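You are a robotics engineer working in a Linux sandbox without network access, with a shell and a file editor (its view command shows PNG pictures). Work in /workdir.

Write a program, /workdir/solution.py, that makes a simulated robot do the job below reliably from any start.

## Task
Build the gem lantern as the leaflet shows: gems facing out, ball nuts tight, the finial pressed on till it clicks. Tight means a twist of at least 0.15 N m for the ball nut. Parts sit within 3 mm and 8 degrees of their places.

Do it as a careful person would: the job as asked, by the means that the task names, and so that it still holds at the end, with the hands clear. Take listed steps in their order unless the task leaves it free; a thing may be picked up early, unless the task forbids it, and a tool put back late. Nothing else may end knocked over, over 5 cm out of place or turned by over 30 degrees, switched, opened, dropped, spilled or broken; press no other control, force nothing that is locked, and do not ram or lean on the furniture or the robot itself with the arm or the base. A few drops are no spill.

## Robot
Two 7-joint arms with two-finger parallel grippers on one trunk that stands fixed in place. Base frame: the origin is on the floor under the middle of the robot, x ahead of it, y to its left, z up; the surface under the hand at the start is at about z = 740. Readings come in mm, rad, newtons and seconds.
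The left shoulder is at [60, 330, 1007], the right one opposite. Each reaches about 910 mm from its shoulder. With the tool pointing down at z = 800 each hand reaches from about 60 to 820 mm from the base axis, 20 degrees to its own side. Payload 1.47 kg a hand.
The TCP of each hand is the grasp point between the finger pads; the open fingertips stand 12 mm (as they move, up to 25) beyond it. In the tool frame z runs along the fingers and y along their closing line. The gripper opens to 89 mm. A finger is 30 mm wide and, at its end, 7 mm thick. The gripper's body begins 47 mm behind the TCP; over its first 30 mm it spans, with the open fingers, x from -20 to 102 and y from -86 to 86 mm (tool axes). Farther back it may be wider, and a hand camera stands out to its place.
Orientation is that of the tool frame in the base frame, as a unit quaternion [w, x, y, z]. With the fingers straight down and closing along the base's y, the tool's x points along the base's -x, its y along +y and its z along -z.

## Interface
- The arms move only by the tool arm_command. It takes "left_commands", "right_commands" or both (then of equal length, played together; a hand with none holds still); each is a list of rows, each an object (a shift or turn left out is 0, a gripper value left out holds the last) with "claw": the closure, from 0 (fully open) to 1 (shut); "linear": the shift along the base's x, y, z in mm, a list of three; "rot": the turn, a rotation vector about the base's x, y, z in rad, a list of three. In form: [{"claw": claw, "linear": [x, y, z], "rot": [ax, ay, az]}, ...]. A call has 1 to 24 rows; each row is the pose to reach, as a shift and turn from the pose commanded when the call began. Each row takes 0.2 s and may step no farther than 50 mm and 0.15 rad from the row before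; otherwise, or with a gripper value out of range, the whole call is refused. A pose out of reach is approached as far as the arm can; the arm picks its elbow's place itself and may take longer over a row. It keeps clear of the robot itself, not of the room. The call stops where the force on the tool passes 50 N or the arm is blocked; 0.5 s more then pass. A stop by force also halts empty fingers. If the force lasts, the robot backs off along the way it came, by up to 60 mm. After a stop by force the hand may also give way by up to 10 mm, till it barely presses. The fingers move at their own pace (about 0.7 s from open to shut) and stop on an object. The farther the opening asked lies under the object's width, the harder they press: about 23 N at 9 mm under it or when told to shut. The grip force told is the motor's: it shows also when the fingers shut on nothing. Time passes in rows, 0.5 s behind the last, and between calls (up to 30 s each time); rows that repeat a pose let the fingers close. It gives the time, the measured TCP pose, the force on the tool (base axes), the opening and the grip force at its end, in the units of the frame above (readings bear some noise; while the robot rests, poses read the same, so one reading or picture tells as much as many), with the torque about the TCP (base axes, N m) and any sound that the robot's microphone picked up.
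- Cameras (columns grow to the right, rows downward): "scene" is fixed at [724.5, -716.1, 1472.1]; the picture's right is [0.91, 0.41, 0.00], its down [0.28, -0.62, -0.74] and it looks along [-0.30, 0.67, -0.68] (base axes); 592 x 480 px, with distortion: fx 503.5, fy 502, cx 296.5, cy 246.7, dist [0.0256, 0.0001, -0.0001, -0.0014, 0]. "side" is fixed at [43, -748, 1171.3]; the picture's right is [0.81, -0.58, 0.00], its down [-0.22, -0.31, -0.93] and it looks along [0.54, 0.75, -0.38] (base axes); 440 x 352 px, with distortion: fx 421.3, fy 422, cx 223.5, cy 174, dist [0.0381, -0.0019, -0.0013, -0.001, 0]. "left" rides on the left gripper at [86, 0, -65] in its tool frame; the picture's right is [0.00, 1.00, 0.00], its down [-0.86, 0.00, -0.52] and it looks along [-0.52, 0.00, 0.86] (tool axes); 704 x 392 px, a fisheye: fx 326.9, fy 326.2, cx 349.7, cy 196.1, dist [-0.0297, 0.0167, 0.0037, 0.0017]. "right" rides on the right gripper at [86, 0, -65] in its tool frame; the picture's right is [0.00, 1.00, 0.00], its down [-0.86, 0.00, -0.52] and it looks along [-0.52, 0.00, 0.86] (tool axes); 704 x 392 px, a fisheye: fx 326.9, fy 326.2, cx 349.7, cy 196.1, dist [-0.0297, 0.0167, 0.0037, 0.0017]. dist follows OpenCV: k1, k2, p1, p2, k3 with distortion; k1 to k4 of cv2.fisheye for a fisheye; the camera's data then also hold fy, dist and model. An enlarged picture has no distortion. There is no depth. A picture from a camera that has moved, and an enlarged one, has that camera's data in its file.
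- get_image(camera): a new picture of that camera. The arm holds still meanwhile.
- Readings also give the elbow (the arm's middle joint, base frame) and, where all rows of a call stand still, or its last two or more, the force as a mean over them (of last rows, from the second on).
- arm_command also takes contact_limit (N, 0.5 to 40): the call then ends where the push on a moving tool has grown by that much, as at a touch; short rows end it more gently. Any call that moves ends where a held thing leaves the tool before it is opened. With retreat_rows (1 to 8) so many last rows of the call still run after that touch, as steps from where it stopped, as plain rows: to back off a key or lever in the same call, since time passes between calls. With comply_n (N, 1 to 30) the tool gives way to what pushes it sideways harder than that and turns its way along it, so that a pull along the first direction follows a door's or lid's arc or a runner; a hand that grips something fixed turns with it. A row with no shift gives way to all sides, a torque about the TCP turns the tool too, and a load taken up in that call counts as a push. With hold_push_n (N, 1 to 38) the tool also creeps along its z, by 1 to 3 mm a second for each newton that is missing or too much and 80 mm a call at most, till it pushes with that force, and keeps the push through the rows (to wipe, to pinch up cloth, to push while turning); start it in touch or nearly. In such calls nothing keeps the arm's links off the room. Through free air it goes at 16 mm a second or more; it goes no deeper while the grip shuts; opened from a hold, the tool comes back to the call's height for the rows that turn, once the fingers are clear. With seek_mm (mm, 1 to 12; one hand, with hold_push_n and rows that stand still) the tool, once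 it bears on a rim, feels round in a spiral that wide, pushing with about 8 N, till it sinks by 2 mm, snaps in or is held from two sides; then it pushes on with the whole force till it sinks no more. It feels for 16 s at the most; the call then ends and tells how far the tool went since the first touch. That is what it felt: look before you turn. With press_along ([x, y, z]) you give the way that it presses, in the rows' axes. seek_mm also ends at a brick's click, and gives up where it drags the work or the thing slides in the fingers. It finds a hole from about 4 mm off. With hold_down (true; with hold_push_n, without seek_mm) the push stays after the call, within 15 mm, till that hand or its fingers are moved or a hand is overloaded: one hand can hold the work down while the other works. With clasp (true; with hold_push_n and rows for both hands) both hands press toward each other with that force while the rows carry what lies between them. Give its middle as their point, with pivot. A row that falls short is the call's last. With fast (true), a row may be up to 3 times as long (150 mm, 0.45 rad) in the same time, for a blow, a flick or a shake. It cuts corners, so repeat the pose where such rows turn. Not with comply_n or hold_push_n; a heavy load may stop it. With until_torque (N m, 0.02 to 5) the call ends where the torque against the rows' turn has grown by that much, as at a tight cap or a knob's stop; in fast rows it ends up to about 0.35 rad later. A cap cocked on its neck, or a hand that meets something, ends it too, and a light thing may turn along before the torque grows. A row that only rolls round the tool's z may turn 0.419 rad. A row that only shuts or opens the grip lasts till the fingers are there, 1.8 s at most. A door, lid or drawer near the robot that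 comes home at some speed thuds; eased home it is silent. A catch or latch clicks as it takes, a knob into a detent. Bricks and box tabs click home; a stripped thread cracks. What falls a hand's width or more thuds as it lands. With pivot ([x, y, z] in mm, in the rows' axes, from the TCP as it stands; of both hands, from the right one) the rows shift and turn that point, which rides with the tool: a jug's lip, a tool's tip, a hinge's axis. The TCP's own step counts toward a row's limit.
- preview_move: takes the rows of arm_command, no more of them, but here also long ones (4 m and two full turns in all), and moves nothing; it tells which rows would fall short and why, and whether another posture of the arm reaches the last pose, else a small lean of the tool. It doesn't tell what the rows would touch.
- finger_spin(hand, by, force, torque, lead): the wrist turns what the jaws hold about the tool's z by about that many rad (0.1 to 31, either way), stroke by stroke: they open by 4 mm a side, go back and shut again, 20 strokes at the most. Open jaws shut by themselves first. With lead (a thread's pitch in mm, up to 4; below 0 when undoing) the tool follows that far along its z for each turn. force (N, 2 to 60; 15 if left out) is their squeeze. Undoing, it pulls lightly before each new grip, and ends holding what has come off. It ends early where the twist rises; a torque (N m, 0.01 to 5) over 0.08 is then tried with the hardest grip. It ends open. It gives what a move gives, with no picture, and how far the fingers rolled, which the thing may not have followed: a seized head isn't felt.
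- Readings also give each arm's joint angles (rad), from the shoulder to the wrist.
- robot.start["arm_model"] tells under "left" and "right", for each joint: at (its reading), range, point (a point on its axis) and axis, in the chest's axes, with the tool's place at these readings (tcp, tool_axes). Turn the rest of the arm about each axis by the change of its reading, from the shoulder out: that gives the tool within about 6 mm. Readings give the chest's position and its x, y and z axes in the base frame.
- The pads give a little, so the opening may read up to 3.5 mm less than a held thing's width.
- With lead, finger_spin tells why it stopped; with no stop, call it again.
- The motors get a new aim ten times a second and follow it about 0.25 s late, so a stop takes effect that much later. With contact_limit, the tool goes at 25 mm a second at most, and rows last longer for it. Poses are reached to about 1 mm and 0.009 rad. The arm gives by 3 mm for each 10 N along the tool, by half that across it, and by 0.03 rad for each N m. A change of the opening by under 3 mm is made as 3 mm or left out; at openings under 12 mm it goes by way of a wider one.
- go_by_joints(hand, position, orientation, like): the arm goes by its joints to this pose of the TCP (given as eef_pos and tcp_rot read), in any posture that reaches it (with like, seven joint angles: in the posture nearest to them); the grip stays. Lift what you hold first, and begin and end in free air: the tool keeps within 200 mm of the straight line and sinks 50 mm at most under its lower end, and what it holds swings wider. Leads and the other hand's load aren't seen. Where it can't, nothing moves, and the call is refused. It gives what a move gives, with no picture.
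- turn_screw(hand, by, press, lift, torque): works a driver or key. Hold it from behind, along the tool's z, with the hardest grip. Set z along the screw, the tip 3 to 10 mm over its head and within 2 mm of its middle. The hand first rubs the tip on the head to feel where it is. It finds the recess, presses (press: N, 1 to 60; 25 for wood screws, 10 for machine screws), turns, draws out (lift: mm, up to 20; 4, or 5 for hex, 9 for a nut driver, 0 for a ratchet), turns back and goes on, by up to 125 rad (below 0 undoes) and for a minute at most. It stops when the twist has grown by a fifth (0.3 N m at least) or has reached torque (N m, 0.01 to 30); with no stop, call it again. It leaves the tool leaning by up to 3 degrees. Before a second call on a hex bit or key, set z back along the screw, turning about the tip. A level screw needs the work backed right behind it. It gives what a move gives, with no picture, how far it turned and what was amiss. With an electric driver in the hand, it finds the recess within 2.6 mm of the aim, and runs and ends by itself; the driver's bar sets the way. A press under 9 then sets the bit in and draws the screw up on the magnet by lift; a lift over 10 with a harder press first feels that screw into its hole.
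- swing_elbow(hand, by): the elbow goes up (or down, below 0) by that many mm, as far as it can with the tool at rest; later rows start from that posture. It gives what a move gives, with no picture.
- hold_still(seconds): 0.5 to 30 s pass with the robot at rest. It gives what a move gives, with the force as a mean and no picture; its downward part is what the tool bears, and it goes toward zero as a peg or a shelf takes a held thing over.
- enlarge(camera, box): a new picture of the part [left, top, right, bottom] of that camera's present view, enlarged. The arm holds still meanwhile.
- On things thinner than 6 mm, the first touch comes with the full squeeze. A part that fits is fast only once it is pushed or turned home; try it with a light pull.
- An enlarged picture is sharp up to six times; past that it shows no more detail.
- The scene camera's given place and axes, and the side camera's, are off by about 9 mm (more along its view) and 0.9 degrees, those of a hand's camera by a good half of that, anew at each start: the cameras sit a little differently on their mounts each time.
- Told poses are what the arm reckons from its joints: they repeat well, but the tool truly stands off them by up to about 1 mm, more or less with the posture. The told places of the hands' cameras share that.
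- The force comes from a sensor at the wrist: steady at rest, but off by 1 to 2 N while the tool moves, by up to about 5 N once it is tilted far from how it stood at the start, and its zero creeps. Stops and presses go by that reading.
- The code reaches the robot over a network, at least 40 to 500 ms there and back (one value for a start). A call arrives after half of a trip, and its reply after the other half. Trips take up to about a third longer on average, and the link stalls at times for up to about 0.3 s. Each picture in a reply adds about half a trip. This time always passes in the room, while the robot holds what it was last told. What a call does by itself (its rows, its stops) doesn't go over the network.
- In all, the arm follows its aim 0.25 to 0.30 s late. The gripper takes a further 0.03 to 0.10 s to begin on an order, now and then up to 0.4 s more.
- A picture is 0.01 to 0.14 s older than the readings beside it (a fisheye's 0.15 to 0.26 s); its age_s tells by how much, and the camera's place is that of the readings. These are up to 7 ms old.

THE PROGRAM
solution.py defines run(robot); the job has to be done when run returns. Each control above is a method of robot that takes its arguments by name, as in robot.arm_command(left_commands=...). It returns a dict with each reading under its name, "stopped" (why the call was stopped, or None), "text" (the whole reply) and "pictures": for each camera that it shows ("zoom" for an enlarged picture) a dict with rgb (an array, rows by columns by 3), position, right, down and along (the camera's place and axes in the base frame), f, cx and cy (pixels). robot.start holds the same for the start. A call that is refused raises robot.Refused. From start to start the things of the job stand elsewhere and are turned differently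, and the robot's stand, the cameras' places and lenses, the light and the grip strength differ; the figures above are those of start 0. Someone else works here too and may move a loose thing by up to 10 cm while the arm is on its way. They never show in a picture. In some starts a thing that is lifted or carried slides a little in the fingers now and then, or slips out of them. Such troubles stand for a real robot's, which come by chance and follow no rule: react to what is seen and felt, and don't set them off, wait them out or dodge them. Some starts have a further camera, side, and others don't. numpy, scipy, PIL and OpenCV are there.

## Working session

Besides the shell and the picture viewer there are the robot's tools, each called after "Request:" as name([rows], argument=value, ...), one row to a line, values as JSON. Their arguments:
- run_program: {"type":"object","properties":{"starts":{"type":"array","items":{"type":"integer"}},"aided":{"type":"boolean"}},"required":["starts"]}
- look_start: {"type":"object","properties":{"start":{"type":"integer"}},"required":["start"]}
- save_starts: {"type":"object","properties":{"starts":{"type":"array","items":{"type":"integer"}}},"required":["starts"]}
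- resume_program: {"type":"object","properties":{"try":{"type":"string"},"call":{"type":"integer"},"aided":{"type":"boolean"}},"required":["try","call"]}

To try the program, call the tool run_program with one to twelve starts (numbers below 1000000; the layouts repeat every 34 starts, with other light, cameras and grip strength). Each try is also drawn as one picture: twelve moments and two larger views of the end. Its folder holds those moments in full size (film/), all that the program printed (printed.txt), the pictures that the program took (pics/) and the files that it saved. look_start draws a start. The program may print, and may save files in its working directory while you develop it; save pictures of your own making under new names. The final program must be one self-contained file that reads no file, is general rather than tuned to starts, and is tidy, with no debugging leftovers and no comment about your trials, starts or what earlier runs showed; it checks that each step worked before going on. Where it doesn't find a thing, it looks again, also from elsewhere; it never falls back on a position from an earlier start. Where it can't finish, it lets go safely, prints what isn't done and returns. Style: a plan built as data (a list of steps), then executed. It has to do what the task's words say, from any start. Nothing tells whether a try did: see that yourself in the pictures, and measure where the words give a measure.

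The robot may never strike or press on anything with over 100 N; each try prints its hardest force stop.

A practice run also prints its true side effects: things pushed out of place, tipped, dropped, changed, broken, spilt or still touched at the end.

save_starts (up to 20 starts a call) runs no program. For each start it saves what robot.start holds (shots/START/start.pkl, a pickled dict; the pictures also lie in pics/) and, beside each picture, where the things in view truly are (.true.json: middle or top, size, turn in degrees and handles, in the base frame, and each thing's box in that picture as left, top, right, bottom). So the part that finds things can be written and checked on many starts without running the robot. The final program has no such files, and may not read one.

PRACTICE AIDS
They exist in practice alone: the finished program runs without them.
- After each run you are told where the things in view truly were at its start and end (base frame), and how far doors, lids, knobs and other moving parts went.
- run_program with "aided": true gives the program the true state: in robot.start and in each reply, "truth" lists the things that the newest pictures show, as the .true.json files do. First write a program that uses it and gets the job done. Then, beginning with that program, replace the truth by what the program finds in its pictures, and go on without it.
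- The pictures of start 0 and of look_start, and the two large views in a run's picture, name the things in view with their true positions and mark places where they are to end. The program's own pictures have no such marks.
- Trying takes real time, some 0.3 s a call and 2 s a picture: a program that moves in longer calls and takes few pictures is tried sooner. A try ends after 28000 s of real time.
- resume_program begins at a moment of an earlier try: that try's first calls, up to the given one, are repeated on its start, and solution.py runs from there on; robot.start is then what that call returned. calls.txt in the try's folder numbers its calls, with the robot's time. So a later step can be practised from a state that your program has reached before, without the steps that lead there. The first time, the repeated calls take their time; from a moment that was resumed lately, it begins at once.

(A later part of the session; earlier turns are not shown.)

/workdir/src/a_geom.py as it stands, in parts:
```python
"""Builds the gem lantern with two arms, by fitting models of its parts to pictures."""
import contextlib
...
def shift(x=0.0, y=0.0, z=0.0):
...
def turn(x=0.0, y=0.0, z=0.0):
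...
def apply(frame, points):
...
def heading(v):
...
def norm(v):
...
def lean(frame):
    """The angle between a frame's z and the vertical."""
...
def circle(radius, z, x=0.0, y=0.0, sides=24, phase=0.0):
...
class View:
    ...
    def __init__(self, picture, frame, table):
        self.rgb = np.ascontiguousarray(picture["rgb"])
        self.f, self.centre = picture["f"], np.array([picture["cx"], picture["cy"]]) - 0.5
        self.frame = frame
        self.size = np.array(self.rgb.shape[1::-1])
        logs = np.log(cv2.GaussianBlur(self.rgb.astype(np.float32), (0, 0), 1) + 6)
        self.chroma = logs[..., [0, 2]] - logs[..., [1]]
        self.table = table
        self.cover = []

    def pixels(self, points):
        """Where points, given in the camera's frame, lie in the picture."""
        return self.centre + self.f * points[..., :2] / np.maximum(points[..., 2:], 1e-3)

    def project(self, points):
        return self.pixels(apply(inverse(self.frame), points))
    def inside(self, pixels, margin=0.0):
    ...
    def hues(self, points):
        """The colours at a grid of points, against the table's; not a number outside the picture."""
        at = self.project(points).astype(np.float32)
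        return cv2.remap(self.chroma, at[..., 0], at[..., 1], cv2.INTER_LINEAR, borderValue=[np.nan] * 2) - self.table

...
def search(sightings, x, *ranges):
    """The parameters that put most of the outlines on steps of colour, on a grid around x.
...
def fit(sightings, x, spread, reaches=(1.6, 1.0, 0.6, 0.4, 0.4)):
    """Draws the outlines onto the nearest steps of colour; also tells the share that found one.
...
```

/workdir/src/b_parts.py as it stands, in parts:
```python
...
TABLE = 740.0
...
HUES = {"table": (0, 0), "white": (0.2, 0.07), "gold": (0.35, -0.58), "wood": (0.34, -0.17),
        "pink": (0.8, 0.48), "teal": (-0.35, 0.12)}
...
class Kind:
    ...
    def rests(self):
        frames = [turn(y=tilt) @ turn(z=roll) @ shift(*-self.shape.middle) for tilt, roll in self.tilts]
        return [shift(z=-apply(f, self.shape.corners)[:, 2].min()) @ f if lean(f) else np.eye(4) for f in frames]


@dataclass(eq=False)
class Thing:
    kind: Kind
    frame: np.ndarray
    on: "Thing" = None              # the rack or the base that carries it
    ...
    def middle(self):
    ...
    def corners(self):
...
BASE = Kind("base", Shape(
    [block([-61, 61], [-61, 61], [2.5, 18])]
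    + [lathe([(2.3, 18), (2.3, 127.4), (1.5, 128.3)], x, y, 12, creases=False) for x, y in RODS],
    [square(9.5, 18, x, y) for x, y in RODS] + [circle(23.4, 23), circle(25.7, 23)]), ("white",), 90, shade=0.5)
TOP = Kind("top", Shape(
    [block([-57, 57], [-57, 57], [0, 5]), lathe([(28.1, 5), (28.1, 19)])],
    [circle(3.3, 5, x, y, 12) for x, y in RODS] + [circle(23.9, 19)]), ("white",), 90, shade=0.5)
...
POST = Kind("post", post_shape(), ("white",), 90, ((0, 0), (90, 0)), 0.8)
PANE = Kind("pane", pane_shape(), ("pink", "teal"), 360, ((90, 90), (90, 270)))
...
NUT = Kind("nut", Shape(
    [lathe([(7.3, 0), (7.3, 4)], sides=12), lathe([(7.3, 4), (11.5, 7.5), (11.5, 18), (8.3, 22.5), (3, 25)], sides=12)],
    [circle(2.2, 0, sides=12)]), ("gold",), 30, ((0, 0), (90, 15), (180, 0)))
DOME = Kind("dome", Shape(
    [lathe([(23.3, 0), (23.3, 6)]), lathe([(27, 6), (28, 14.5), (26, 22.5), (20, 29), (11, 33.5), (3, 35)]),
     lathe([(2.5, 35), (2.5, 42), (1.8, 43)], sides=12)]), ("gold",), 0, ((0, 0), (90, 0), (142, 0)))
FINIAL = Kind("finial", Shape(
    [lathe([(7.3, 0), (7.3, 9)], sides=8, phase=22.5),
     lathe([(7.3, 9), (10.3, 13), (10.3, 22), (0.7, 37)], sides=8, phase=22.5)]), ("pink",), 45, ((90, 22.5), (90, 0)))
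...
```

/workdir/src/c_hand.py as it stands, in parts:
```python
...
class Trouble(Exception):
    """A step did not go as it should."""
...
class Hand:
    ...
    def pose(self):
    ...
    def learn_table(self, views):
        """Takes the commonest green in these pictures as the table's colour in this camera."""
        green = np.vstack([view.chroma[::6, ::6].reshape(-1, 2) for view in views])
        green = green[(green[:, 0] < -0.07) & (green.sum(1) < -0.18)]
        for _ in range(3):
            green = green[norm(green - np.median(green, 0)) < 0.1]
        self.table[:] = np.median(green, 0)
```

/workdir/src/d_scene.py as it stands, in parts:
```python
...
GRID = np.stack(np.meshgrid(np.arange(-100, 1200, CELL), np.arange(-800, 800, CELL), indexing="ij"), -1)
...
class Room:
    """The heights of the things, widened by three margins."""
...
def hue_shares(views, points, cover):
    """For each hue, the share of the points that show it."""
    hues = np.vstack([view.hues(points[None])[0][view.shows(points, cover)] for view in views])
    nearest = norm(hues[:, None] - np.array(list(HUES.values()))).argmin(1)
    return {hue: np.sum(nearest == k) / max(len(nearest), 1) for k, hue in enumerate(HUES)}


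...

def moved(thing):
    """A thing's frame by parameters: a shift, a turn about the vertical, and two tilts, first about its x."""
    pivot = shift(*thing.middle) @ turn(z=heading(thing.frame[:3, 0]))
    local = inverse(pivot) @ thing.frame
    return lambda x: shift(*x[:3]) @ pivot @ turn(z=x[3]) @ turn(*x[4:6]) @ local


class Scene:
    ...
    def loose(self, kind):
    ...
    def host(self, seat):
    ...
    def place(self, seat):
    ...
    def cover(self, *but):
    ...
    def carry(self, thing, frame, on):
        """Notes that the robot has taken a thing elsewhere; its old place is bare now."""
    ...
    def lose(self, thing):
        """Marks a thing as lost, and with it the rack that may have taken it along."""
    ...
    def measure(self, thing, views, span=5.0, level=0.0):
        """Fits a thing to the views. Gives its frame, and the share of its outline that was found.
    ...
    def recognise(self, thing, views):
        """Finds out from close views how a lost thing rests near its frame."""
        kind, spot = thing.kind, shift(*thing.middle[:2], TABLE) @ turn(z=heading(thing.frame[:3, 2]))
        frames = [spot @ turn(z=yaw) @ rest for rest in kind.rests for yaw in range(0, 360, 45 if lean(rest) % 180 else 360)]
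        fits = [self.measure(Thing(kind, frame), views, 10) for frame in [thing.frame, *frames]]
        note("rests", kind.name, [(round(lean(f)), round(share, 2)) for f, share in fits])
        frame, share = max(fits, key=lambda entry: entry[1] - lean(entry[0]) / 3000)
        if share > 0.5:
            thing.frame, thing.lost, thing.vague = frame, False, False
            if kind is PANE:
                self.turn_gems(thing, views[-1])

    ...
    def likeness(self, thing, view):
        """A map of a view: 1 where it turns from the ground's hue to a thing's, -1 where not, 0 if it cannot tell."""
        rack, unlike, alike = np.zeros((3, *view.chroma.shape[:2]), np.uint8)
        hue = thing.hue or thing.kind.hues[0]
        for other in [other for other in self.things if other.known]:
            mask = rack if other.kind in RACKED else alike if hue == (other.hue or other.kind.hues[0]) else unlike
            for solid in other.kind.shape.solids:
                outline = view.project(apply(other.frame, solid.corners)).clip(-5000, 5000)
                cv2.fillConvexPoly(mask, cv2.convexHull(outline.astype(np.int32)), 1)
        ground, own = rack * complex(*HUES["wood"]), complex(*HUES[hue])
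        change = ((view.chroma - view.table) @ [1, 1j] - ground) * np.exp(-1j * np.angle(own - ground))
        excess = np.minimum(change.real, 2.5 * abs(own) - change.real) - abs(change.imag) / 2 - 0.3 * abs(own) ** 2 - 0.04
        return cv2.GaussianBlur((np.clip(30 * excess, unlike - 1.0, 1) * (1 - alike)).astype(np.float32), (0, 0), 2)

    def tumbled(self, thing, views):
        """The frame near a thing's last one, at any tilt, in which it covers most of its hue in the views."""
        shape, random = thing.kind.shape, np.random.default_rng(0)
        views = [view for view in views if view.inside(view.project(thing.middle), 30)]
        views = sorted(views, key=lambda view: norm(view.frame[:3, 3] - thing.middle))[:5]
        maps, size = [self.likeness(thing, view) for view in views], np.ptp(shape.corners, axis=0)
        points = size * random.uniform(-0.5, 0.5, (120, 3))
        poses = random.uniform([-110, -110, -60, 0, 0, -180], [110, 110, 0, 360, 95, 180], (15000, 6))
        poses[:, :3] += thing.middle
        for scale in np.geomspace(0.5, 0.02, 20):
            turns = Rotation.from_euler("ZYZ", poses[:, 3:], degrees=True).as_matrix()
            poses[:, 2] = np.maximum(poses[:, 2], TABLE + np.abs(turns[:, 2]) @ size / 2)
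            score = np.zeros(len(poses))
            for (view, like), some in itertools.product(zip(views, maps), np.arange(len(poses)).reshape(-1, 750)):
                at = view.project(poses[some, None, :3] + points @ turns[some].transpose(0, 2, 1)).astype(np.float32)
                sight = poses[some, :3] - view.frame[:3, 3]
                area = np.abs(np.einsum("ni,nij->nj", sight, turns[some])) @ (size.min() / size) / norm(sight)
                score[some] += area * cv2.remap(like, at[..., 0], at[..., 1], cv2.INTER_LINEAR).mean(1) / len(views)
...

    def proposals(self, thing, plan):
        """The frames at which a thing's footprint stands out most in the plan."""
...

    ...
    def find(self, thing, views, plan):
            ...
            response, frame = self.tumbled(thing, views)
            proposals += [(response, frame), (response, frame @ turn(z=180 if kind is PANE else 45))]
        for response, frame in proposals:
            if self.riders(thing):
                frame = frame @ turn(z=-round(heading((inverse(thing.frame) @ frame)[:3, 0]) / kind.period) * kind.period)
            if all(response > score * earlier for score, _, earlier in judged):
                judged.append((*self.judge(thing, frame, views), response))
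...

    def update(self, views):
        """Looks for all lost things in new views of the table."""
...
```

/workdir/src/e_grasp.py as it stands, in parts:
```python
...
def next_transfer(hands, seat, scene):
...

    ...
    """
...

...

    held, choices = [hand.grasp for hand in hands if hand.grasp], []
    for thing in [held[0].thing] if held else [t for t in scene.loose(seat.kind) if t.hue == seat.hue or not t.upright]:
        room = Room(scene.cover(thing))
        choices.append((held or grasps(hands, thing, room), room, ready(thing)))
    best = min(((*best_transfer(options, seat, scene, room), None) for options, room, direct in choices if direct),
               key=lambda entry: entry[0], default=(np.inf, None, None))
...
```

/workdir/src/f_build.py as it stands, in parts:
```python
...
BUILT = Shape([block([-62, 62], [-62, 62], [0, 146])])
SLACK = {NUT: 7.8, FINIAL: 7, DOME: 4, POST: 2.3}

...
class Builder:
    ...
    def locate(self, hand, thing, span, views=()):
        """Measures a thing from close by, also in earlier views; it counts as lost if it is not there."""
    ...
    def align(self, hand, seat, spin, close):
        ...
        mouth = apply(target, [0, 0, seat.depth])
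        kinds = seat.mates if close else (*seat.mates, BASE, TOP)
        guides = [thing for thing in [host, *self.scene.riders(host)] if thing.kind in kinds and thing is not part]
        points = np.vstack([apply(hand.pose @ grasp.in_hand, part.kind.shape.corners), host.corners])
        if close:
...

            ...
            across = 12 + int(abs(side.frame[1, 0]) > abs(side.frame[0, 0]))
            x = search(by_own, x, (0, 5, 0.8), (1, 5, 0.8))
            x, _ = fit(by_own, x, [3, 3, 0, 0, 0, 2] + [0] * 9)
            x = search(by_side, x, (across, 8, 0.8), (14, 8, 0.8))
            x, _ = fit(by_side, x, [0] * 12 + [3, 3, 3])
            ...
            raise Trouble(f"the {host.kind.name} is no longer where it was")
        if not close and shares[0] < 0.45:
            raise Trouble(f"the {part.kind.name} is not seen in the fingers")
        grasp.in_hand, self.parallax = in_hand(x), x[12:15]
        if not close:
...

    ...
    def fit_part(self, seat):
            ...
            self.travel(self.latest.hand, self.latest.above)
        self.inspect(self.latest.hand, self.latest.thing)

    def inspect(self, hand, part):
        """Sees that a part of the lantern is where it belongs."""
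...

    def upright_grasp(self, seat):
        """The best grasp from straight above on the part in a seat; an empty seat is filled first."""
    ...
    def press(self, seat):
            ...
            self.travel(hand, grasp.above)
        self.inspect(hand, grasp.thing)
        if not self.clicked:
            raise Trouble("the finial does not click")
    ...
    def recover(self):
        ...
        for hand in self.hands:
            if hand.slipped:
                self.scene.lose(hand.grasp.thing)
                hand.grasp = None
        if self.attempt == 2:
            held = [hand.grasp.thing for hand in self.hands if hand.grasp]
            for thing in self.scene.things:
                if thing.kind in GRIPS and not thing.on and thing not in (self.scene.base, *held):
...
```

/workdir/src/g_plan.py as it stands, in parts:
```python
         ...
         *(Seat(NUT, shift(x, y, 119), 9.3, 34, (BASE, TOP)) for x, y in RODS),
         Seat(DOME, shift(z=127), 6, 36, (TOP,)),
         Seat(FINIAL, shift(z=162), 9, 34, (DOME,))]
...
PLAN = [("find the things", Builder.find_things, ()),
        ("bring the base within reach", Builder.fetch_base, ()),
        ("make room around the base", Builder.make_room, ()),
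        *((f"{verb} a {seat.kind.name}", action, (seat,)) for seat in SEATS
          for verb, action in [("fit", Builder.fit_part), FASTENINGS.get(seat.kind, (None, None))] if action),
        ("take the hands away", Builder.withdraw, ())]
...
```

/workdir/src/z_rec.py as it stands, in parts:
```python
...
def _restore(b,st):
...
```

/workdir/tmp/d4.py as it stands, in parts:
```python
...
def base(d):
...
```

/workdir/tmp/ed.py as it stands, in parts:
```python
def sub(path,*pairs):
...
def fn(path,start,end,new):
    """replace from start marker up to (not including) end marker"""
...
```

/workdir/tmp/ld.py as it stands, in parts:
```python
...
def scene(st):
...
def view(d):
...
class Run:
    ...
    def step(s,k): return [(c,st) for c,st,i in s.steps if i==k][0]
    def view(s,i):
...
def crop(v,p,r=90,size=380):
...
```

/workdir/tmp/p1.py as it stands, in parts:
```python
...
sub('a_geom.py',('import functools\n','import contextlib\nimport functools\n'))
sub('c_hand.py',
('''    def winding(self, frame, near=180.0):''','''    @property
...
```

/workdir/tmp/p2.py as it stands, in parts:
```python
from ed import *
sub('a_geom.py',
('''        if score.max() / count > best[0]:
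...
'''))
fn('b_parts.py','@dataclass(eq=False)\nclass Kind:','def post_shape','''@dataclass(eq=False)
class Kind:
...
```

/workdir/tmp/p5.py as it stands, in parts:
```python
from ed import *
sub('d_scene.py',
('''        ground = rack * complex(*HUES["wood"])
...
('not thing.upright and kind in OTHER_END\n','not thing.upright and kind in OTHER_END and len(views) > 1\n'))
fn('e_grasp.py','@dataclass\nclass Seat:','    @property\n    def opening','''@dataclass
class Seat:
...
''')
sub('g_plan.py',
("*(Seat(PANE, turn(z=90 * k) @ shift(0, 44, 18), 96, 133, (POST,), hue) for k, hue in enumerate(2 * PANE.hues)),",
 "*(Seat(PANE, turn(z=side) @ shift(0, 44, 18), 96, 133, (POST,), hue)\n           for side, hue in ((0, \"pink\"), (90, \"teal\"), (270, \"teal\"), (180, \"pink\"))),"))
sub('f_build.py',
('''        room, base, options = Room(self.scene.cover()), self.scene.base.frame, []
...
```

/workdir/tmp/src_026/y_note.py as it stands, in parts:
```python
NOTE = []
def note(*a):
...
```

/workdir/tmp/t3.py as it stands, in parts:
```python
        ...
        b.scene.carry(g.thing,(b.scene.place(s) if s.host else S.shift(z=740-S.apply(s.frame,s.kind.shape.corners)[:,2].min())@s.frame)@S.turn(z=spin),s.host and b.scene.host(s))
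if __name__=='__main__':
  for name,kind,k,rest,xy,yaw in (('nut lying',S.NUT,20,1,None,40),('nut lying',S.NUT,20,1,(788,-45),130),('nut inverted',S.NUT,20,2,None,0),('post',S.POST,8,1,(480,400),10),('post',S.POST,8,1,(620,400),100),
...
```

```bash
cd /workdir/tmp && python3 - <<'EOF'
from ed import *
sub('a_geom.py',("""        logs = np.log(cv2.GaussianBlur(self.rgb.astype(np.float32), (0, 0), 1) + 6)
        self.chroma = logs[..., [0, 2]] - logs[..., [1]]
        self.table = table
        self.cover = []
""","""        self.table = table
        self.cover = []

    def chroma(self):
        \"\"\"Red and blue over green at each pixel, as logarithms.\"\"\"
        red, green, blue = cv2.split(np.log(cv2.GaussianBlur(self.rgb.astype(np.float32), (0, 0), 1) + 6))
        return np.dstack([red - green, blue - green])
"""),("cv2.remap(self.chroma,","cv2.remap(self.chroma(),"))
sub('d_scene.py',("*view.chroma.shape[:2]","*view.rgb.shape[:2]"),("((view.chroma - view.table)","((view.chroma() - view.table)"))
sub('c_hand.py',("view.chroma[::6, ::6]","view.chroma()[::6, ::6]"))
sub('f_build.py',
("        kinds = seat.mates if close else (*seat.mates, BASE, TOP)\n","        kinds = seat.mates if close else (*seat.mates, BASE, TOP, *[NUT] * (seat.kind is not NUT))\n"),
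("part.kind.shape.corners), host.corners])","part.kind.shape.corners), *(t.corners for t in [host, *guides])])"),
("""            x = search(by_own, x, (0, 5, 0.8), (1, 5, 0.8))
            x, _ = fit(by_own, x, [3, 3, 0, 0, 0, 2] + [0] * 9)
""","""            starts = (x, search(by_own, x, (0, 5, 0.8), (1, 5, 0.8)))
            x, _ = max((fit(by_own, start, [3, 3, 0, 0, 0, 2] + [0] * 9) for start in starts), key=lambda entry: entry[1])
"""),
("""        if not close and shares[0] < 0.45:
            raise Trouble(f"the {part.kind.name} is not seen in the fingers")
""","""        if shares[0] < (0.55 if close else 0.42):
            raise Trouble(f"the {part.kind.name} is not seen where the fingers should hold it")
"""),
("SLACK = {NUT: 7.8, FINIAL: 7, DOME: 4, POST: 2.3}","SLACK = {NUT: 7.8, FINIAL: 4, DOME: 1.8, POST: 2.3}"))
sub('g_plan.py',("36, (TOP,))","36, (TOP, NUT))"))
EOF
cat > rp.py <<'EOF'
# rp.py run step [regex]: plays the present solution against the recorded replies of that step
from ld import *
import re
class End(BaseException): pass
def replay(run,k,as_step=None):
    R=Run(run); c,st=R.step(k); start=R.log[0][2]; cur=dict(start)
    for n,kw,r in R.log[1:c+1]:
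        if isinstance(r,dict): cur.update({a:b for a,b in r.items() if a!='pictures'})
    class Rob:
        class Refused(Exception): pass
        i=c
        def __getattr__(s,name):
            def f(**kw):
                s.i+=1
                while name=='enlarge' and s.i<len(R.log) and R.log[s.i][0]!='enlarge': s.i+=1
                if s.i>=len(R.log): raise End
                n,_,r=R.log[s.i]
                if n!=name:
                    s.i-=1; r=next(x[2] for x in R.log[s.i::-1] if x[0]!='enlarge' and isinstance(x[2],dict)); return dict(r,stopped=None,pictures={})
                r=dict(r)
                if n=='enlarge': r['pictures']={'zoom':dict(r['pictures']['zoom'],rgb=cv2.imread(R.file[s.i])[...,::-1])}
                return r
            return f
    Rob.start={**cur,'pictures':{c:dict(p,rgb=np.zeros(p['rgb'],np.uint8)) for c,p in start['pictures'].items()}}
    b=S.Builder(Rob()); S._restore(b,st); S.NOTE.clear()
    _,a,args=S.PLAN[as_step or k]
    try: a(b,*args)
    except (End,S.Trouble) as e: S.note('END',repr(e))
    return b
if __name__=='__main__':
    replay(sys.argv[1],int(sys.argv[2]))
    print('\n'.join(l[:200] for l in S.NOTE if re.search(sys.argv[3] if len(sys.argv)>3 else '.',l)))
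EOF
cd .. && ./mk.sh && cd tmp && python3 rp.py 030_start191 22 'align|close|END' && python3 rp.py 030_start193 22 'align|close|END'; python3 rp.py 030_start196 23 'align|close|END'; grep -E 'd11[234]' ../runs/030_start196/notes.txt; python3 t6.py | tail -1; rm -f d0*.jpg
```

```text
 align [ 0.21  0.05 -0.63  0.23 -0.    0.18 -1.12  0.06  0.5  -0.01 -0.18  0.   -0.42 -0.66  0.16] [0.84 0.72 0.85 0.74] d003
END Trouble('the right arm stopped short: out of reach')
 align [ 0.91 -0.29  0.62  0.13 -0.1  -0.32 -0.74  0.3   1.07 -0.06 -1.17  0.   -0.9  -0.68  1.39] [0.62 0.63 0.78 0.77] d003
 close [ 0.4  -0.47  1.19  0.    0.   -0.04  0.48 -0.02 -0.36  0.02 -0.12  0.   -0.55 -1.6   1.67] [0.78 0.74 0.83 0.9 ] d004
 align [-1.51 -0.24 -0.17  0.02  0.11 -0.06  0.77  0.07 -1.21 -0.04 -0.01  0.    0.3   0.22  2.65] [0.86 0.74 0.73 0.6 ] d004
END Trouble('the right arm stopped short: out of reach')
 align [-0.65  0.37 -0.86 -0.21 -0.06  0.28  0.41  0.06 -0.55  0.01  4.67  0.    0.27  3.25  4.03] [0.65 0.35 0.84 0.7 ] d112
 close [ 0.53 -0.64 -0.74  0.    0.   -0.    0.08  0.02 -0.04  0.   -0.1   0.    0.75  3.05  4.18] [0.77 0.54 1.   0.87] d113
see finial right [498.91  -6.48 904.94] [-0.3  -0.22  1.6 ] 0.0 1.0 d114
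210
```

```bash
cd /workdir; for d in runs/029_* runs/030_*; do echo $d $(stat -c %y $d/solution.py | cut -c12-19) $(stat -c %y $d | cut -c12-19) $(ls $d/pics | wc -l) $(grep STEP $d/notes.txt 2>/dev/null | tail -1); done; du -sh runs; df -h /workdir | tail -1
```

```text
runs/029_start184 06:36:38 07:01:17 402 STEP 25 900 withdraw 239
runs/029_start192 06:36:39 07:00:55 430 STEP 25 949 withdraw 228
runs/030_start185 07:02:51 07:47:08 390 STEP 25 878 withdraw 242
runs/030_start186 07:03:05 07:44:30 362 STEP 25 797 withdraw 210
runs/030_start187 07:02:50 07:47:46 400 STEP 25 900 withdraw 241
runs/030_start189 07:03:06 07:48:18 410 STEP 25 919 withdraw 260
runs/030_start190 07:02:38 07:45:43 360 STEP 25 821 withdraw 216
runs/030_start191 07:02:50 07:51:28 470 STEP 24 1040 withdraw 264
runs/030_start193 07:03:07 07:47:31 398 STEP 25 862 withdraw 231
runs/030_start194 07:03:04 07:48:13 412 STEP 25 934 withdraw 255
runs/030_start195 07:02:37 07:10:50 40
runs/030_start196 07:02:51 07:45:17 354 STEP 25 789 withdraw 209
runs/030_start197 07:02:38 07:51:37 428 STEP 25 1046 withdraw 280
runs/030_start198 07:02:38 07:59:08 686 STEP 21 1419 withdraw 396
5.5G	runs
/dev/vda        252G  7.2G   74G   9% /
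```

```bash
cd /workdir/tmp && python3 - <<'EOF'
from ed import *
fn('f_build.py','        self.inspect(self.latest.hand, self.latest.thing)','    def upright_grasp','''        part = self.latest.thing
        meant = shift(*(self.scene.place(seat) - part.frame)[:2, 3]) @ part.frame
        self.locate(self.latest.hand, part, 3)
        if norm(part.middle - apply(meant, part.kind.shape.middle)) > 4.5:
            part.on = None
            raise Trouble(f"the {part.kind.name} is not in its place")
        part.frame = meant

''')
sub('f_build.py',("        self.inspect(hand, grasp.thing)\n","        self.locate(hand, grasp.thing, 3)\n"),
("""            if hand.slipped:
                self.scene.lose(hand.grasp.thing)
                hand.grasp = None
""","""            if hand.slipped:
                thing, hand.grasp = hand.grasp.thing, None
                if norm(way := hand.pose[:2, 3] - thing.middle[:2]) > 60:
                    self.scene.carry(thing, shift(*way) @ thing.frame, None)
                self.scene.lose(thing)
"""))
sub('e_grasp.py',("""    held, choices = [hand.grasp for hand in hands if hand.grasp], []
    for thing in [held[0].thing] if held else [t for t in scene.loose(seat.kind) if t.hue == seat.hue or not t.upright]:
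""","""    held, choices = [hand.grasp for hand in hands if hand.grasp], []
    things = [thing for thing in scene.loose(seat.kind) if thing.hue == seat.hue or not thing.upright]
    astray = [thing for thing in things if norm((thing.frame - scene.place(seat))[:3, 3]) < 20]
    for thing in [held[0].thing] if held else astray or things:
"""))
sub('d_scene.py',
("""        kind, spot = thing.kind, shift(*thing.middle[:2], TABLE) @ turn(z=heading(thing.frame[:3, 2]))
""","""        kind, lowest = thing.kind, thing.corners[:, 2].min()
        spot = shift(*thing.middle[:2], lowest if lowest > TABLE + 15 else TABLE) @ turn(z=heading(thing.frame[:3, 2]))
"""),
("""        frames = [spot @ turn(z=yaw) @ rest for rest in kind.rests for yaw in range(0, 360, 45 if lean(rest) % 180 else 360)]
        fits = [self.measure(Thing(kind, frame), views, 10) for frame in [thing.frame, *frames]]
""","""        fits = [self.measure(Thing(kind, frame), views, 10) for frame in [thing.frame, *(spot @ kind.lies)]]
"""),
("""        views = [view for view in views if view.inside(view.project(thing.middle), 30)]
        views = sorted(views, key=lambda view: norm(view.frame[:3, 3] - thing.middle))[:5]
""","""        views = nearest(views, thing.middle)
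"""),
("""def moved(thing):""",'''def nearest(views, point):
    views = [view for view in views if view.inside(view.project(point), 30)]
    return sorted(views, key=lambda view: norm(view.frame[:3, 3] - point))[:5]


def moved(thing):'''),
("""    nearest = norm(hues[:, None] - np.array(list(HUES.values()))).argmin(1)
    return {hue: np.sum(nearest == k) / max(len(nearest), 1) for k, hue in enumerate(HUES)}
""","""    closest = norm(hues[:, None] - np.array(list(HUES.values()))).argmin(1)
    return {hue: np.sum(closest == k) / max(len(closest), 1) for k, hue in enumerate(HUES)}
"""),
("""    def proposals(self, thing, plan):""",'''    def perched(self, thing, views):
        """How much of a small thing's hue the views show on the lantern, and the spot where they show most."""
        near = norm(GRID - self.base.middle[:2]) < 75
        spots = np.column_stack([GRID[near], Room(self.cover()).maps[0][near] + 1])
        score = np.zeros(len(spots))
        for view in nearest(views, self.base.middle):
            at = view.project(spots[:, None] + circle(8, 11, sides=8)).astype(np.float32)
            score += cv2.remap(self.likeness(thing, view), at[..., 0], at[..., 1], cv2.INTER_LINEAR).mean(1) / 5
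        return min(score.max(), 0.55), shift(*spots[score.argmax()])

    def proposals(self, thing, plan):'''),
("""            proposals += [(response, frame), (response, frame @ turn(z=180 if kind is PANE else 45))]
""","""            proposals += [(response, frame), (response, frame @ turn(z=180 if kind is PANE else 45))]
        elif thing.vague and kind.shape.radius < 40 and self.base.known:
            response, spot = self.perched(thing, views)
            proposals += [(response, frame) for frame in spot @ kind.lies if response > 0.3]
"""))
sub('b_parts.py',("""if lean(f) else np.eye(4) for f in frames]
""","""if lean(f) else np.eye(4) for f in frames]

    @property
    def lies(self):
        \"\"\"Its rests, each turned in steps about the vertical.\"\"\"
        return np.array([turn(z=yaw) @ rest for rest in self.rests for yaw in range(0, 360, 45 if lean(rest) % 180 else 360)])
"""))
EOF
cd .. && ./mk.sh && cd tmp && cat > t7.py <<'EOF'
from ld import *
import time
R=Run('030_start191'); c,st=R.step(24); sc=scene(st)
for t,v in zip(sc.things,st['vague']): t.vague=v
looks=[i for i in R.looks if i>R.step(23)[0]]
for grp in (looks[-12:],looks[-24:-12],looks[-36:-24]):
    vs=[R.view(i) for i in grp]; f=[t for t in sc.things if t.kind is S.FINIAL][0]; f.lost=f.vague=True; f.on=sc.base; f.frame=sc.base.frame@S.shift(z=162)
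    print(sc.perched(f,vs)[0],sc.perched(f,vs)[1][:3,3]); t0=time.time(); sc.update(vs); print(S.NOTE[-1][:600],f.lost,f.middle,S.lean(f.frame),time.time()-t0)
cv2.imwrite('m.png',np.hstack([crop(v,sc.base.middle+[0,0,60],90,380) for v in near(vs,sc.base.middle+[0,0,60],4)]))
EOF
python3 t7.py
```

```text
0.55 [514. 158. 859.]
finial [((0.33), 0.55, [496.0, 153.0], 90), ((0.35), 0.55, [503.0, 143.0], 90), ((0.37), 0.55, [515.0, 145.0], 90), ((0.36), 0.55, [521.0, 140.0], 90), ((0.33), 0.55, [530.0, 153.0], 90), ((0.38), 0.55, [519.0, 172.0], 90), ((0.53), 0.55, [512.0, 177.0], 90), ((0.41), 0.55, [505.0, 175.0], 90), ((0.32), 0.55, [496.0, 153.0], 90), ((0.35), 0.55, [503.0, 144.0], 90), ((0.42), 0.55, [519.0, 140.0], 90), ((0.37), 0.55, [522.0, 141.0], 90), ((0.35), 0.55, [532.0, 156.0], 90), ((0.35), 0.55, [520.0, 171.0], 90), ((0.49), 0.55, [512.0, 178.0], 90), ((0.43), 0.55, [505.0, 176.0], 90)] False [511.82 158.72 869.3 ] 90.0 14.731471061706543
0.5387080609798431 [514. 160. 859.]
finial [((0.37), (0.54), [500.0, 151.0], 90), ((0.36), (0.54), [498.0, 151.0], 90), ((0.45), (0.54), [514.0, 141.0], 90), ((0.4), (0.54), [522.0, 141.0], 90), ((0.34), (0.54), [538.0, 169.0], 90), ((0.42), (0.54), [518.0, 171.0], 90), ((0.49), (0.54), [518.0, 172.0], 90), ((0.4), (0.54), [508.0, 174.0], 90), ((0.4), (0.54), [499.0, 151.0], 90), ((0.39), (0.54), [500.0, 149.0], 90), ((0.4), (0.54), [515.0, 141.0], 90), ((0.39), (0.54), [527.0, 146.0], 90), ((0.35), (0.54), [532.0, 150.0], 90), ((0.39), (0.54), [529.0, 176.0], 90), ((0.49), (0.54), [507.0, 174.0], 90), ((0.41), (0.54), [507.0, 1 False [514.77 157.36 868.52] 90.0 15.80980396270752
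0.55 [514. 160. 859.]
finial [((0.42), 0.55, [492.0, 158.0], 90), ((0.43), 0.55, [506.0, 143.0], 90), ((0.53), 0.55, [514.0, 141.0], 90), ((0.41), 0.55, [528.0, 146.0], 90), ((0.35), 0.55, [531.0, 154.0], 90), ((0.37), 0.55, [522.0, 172.0], 90), ((0.37), 0.55, [512.0, 176.0], 90), ((0.36), 0.55, [500.0, 170.0], 90), ((0.4), 0.55, [497.0, 165.0], 90), ((0.4), 0.55, [505.0, 144.0], 90), ((0.43), 0.55, [504.0, 142.0], 90), ((0.39), 0.55, [528.0, 146.0], 90), ((0.35), 0.55, [528.0, 162.0], 90), ((0.33), 0.55, [530.0, 171.0], 90), ((0.36), 0.55, [512.0, 179.0], 90), ((0.42), 0.55, [498.0, 174.0], 90)] False [513.4  159.67 869.3 ] 90.0 16.807417392730713
```

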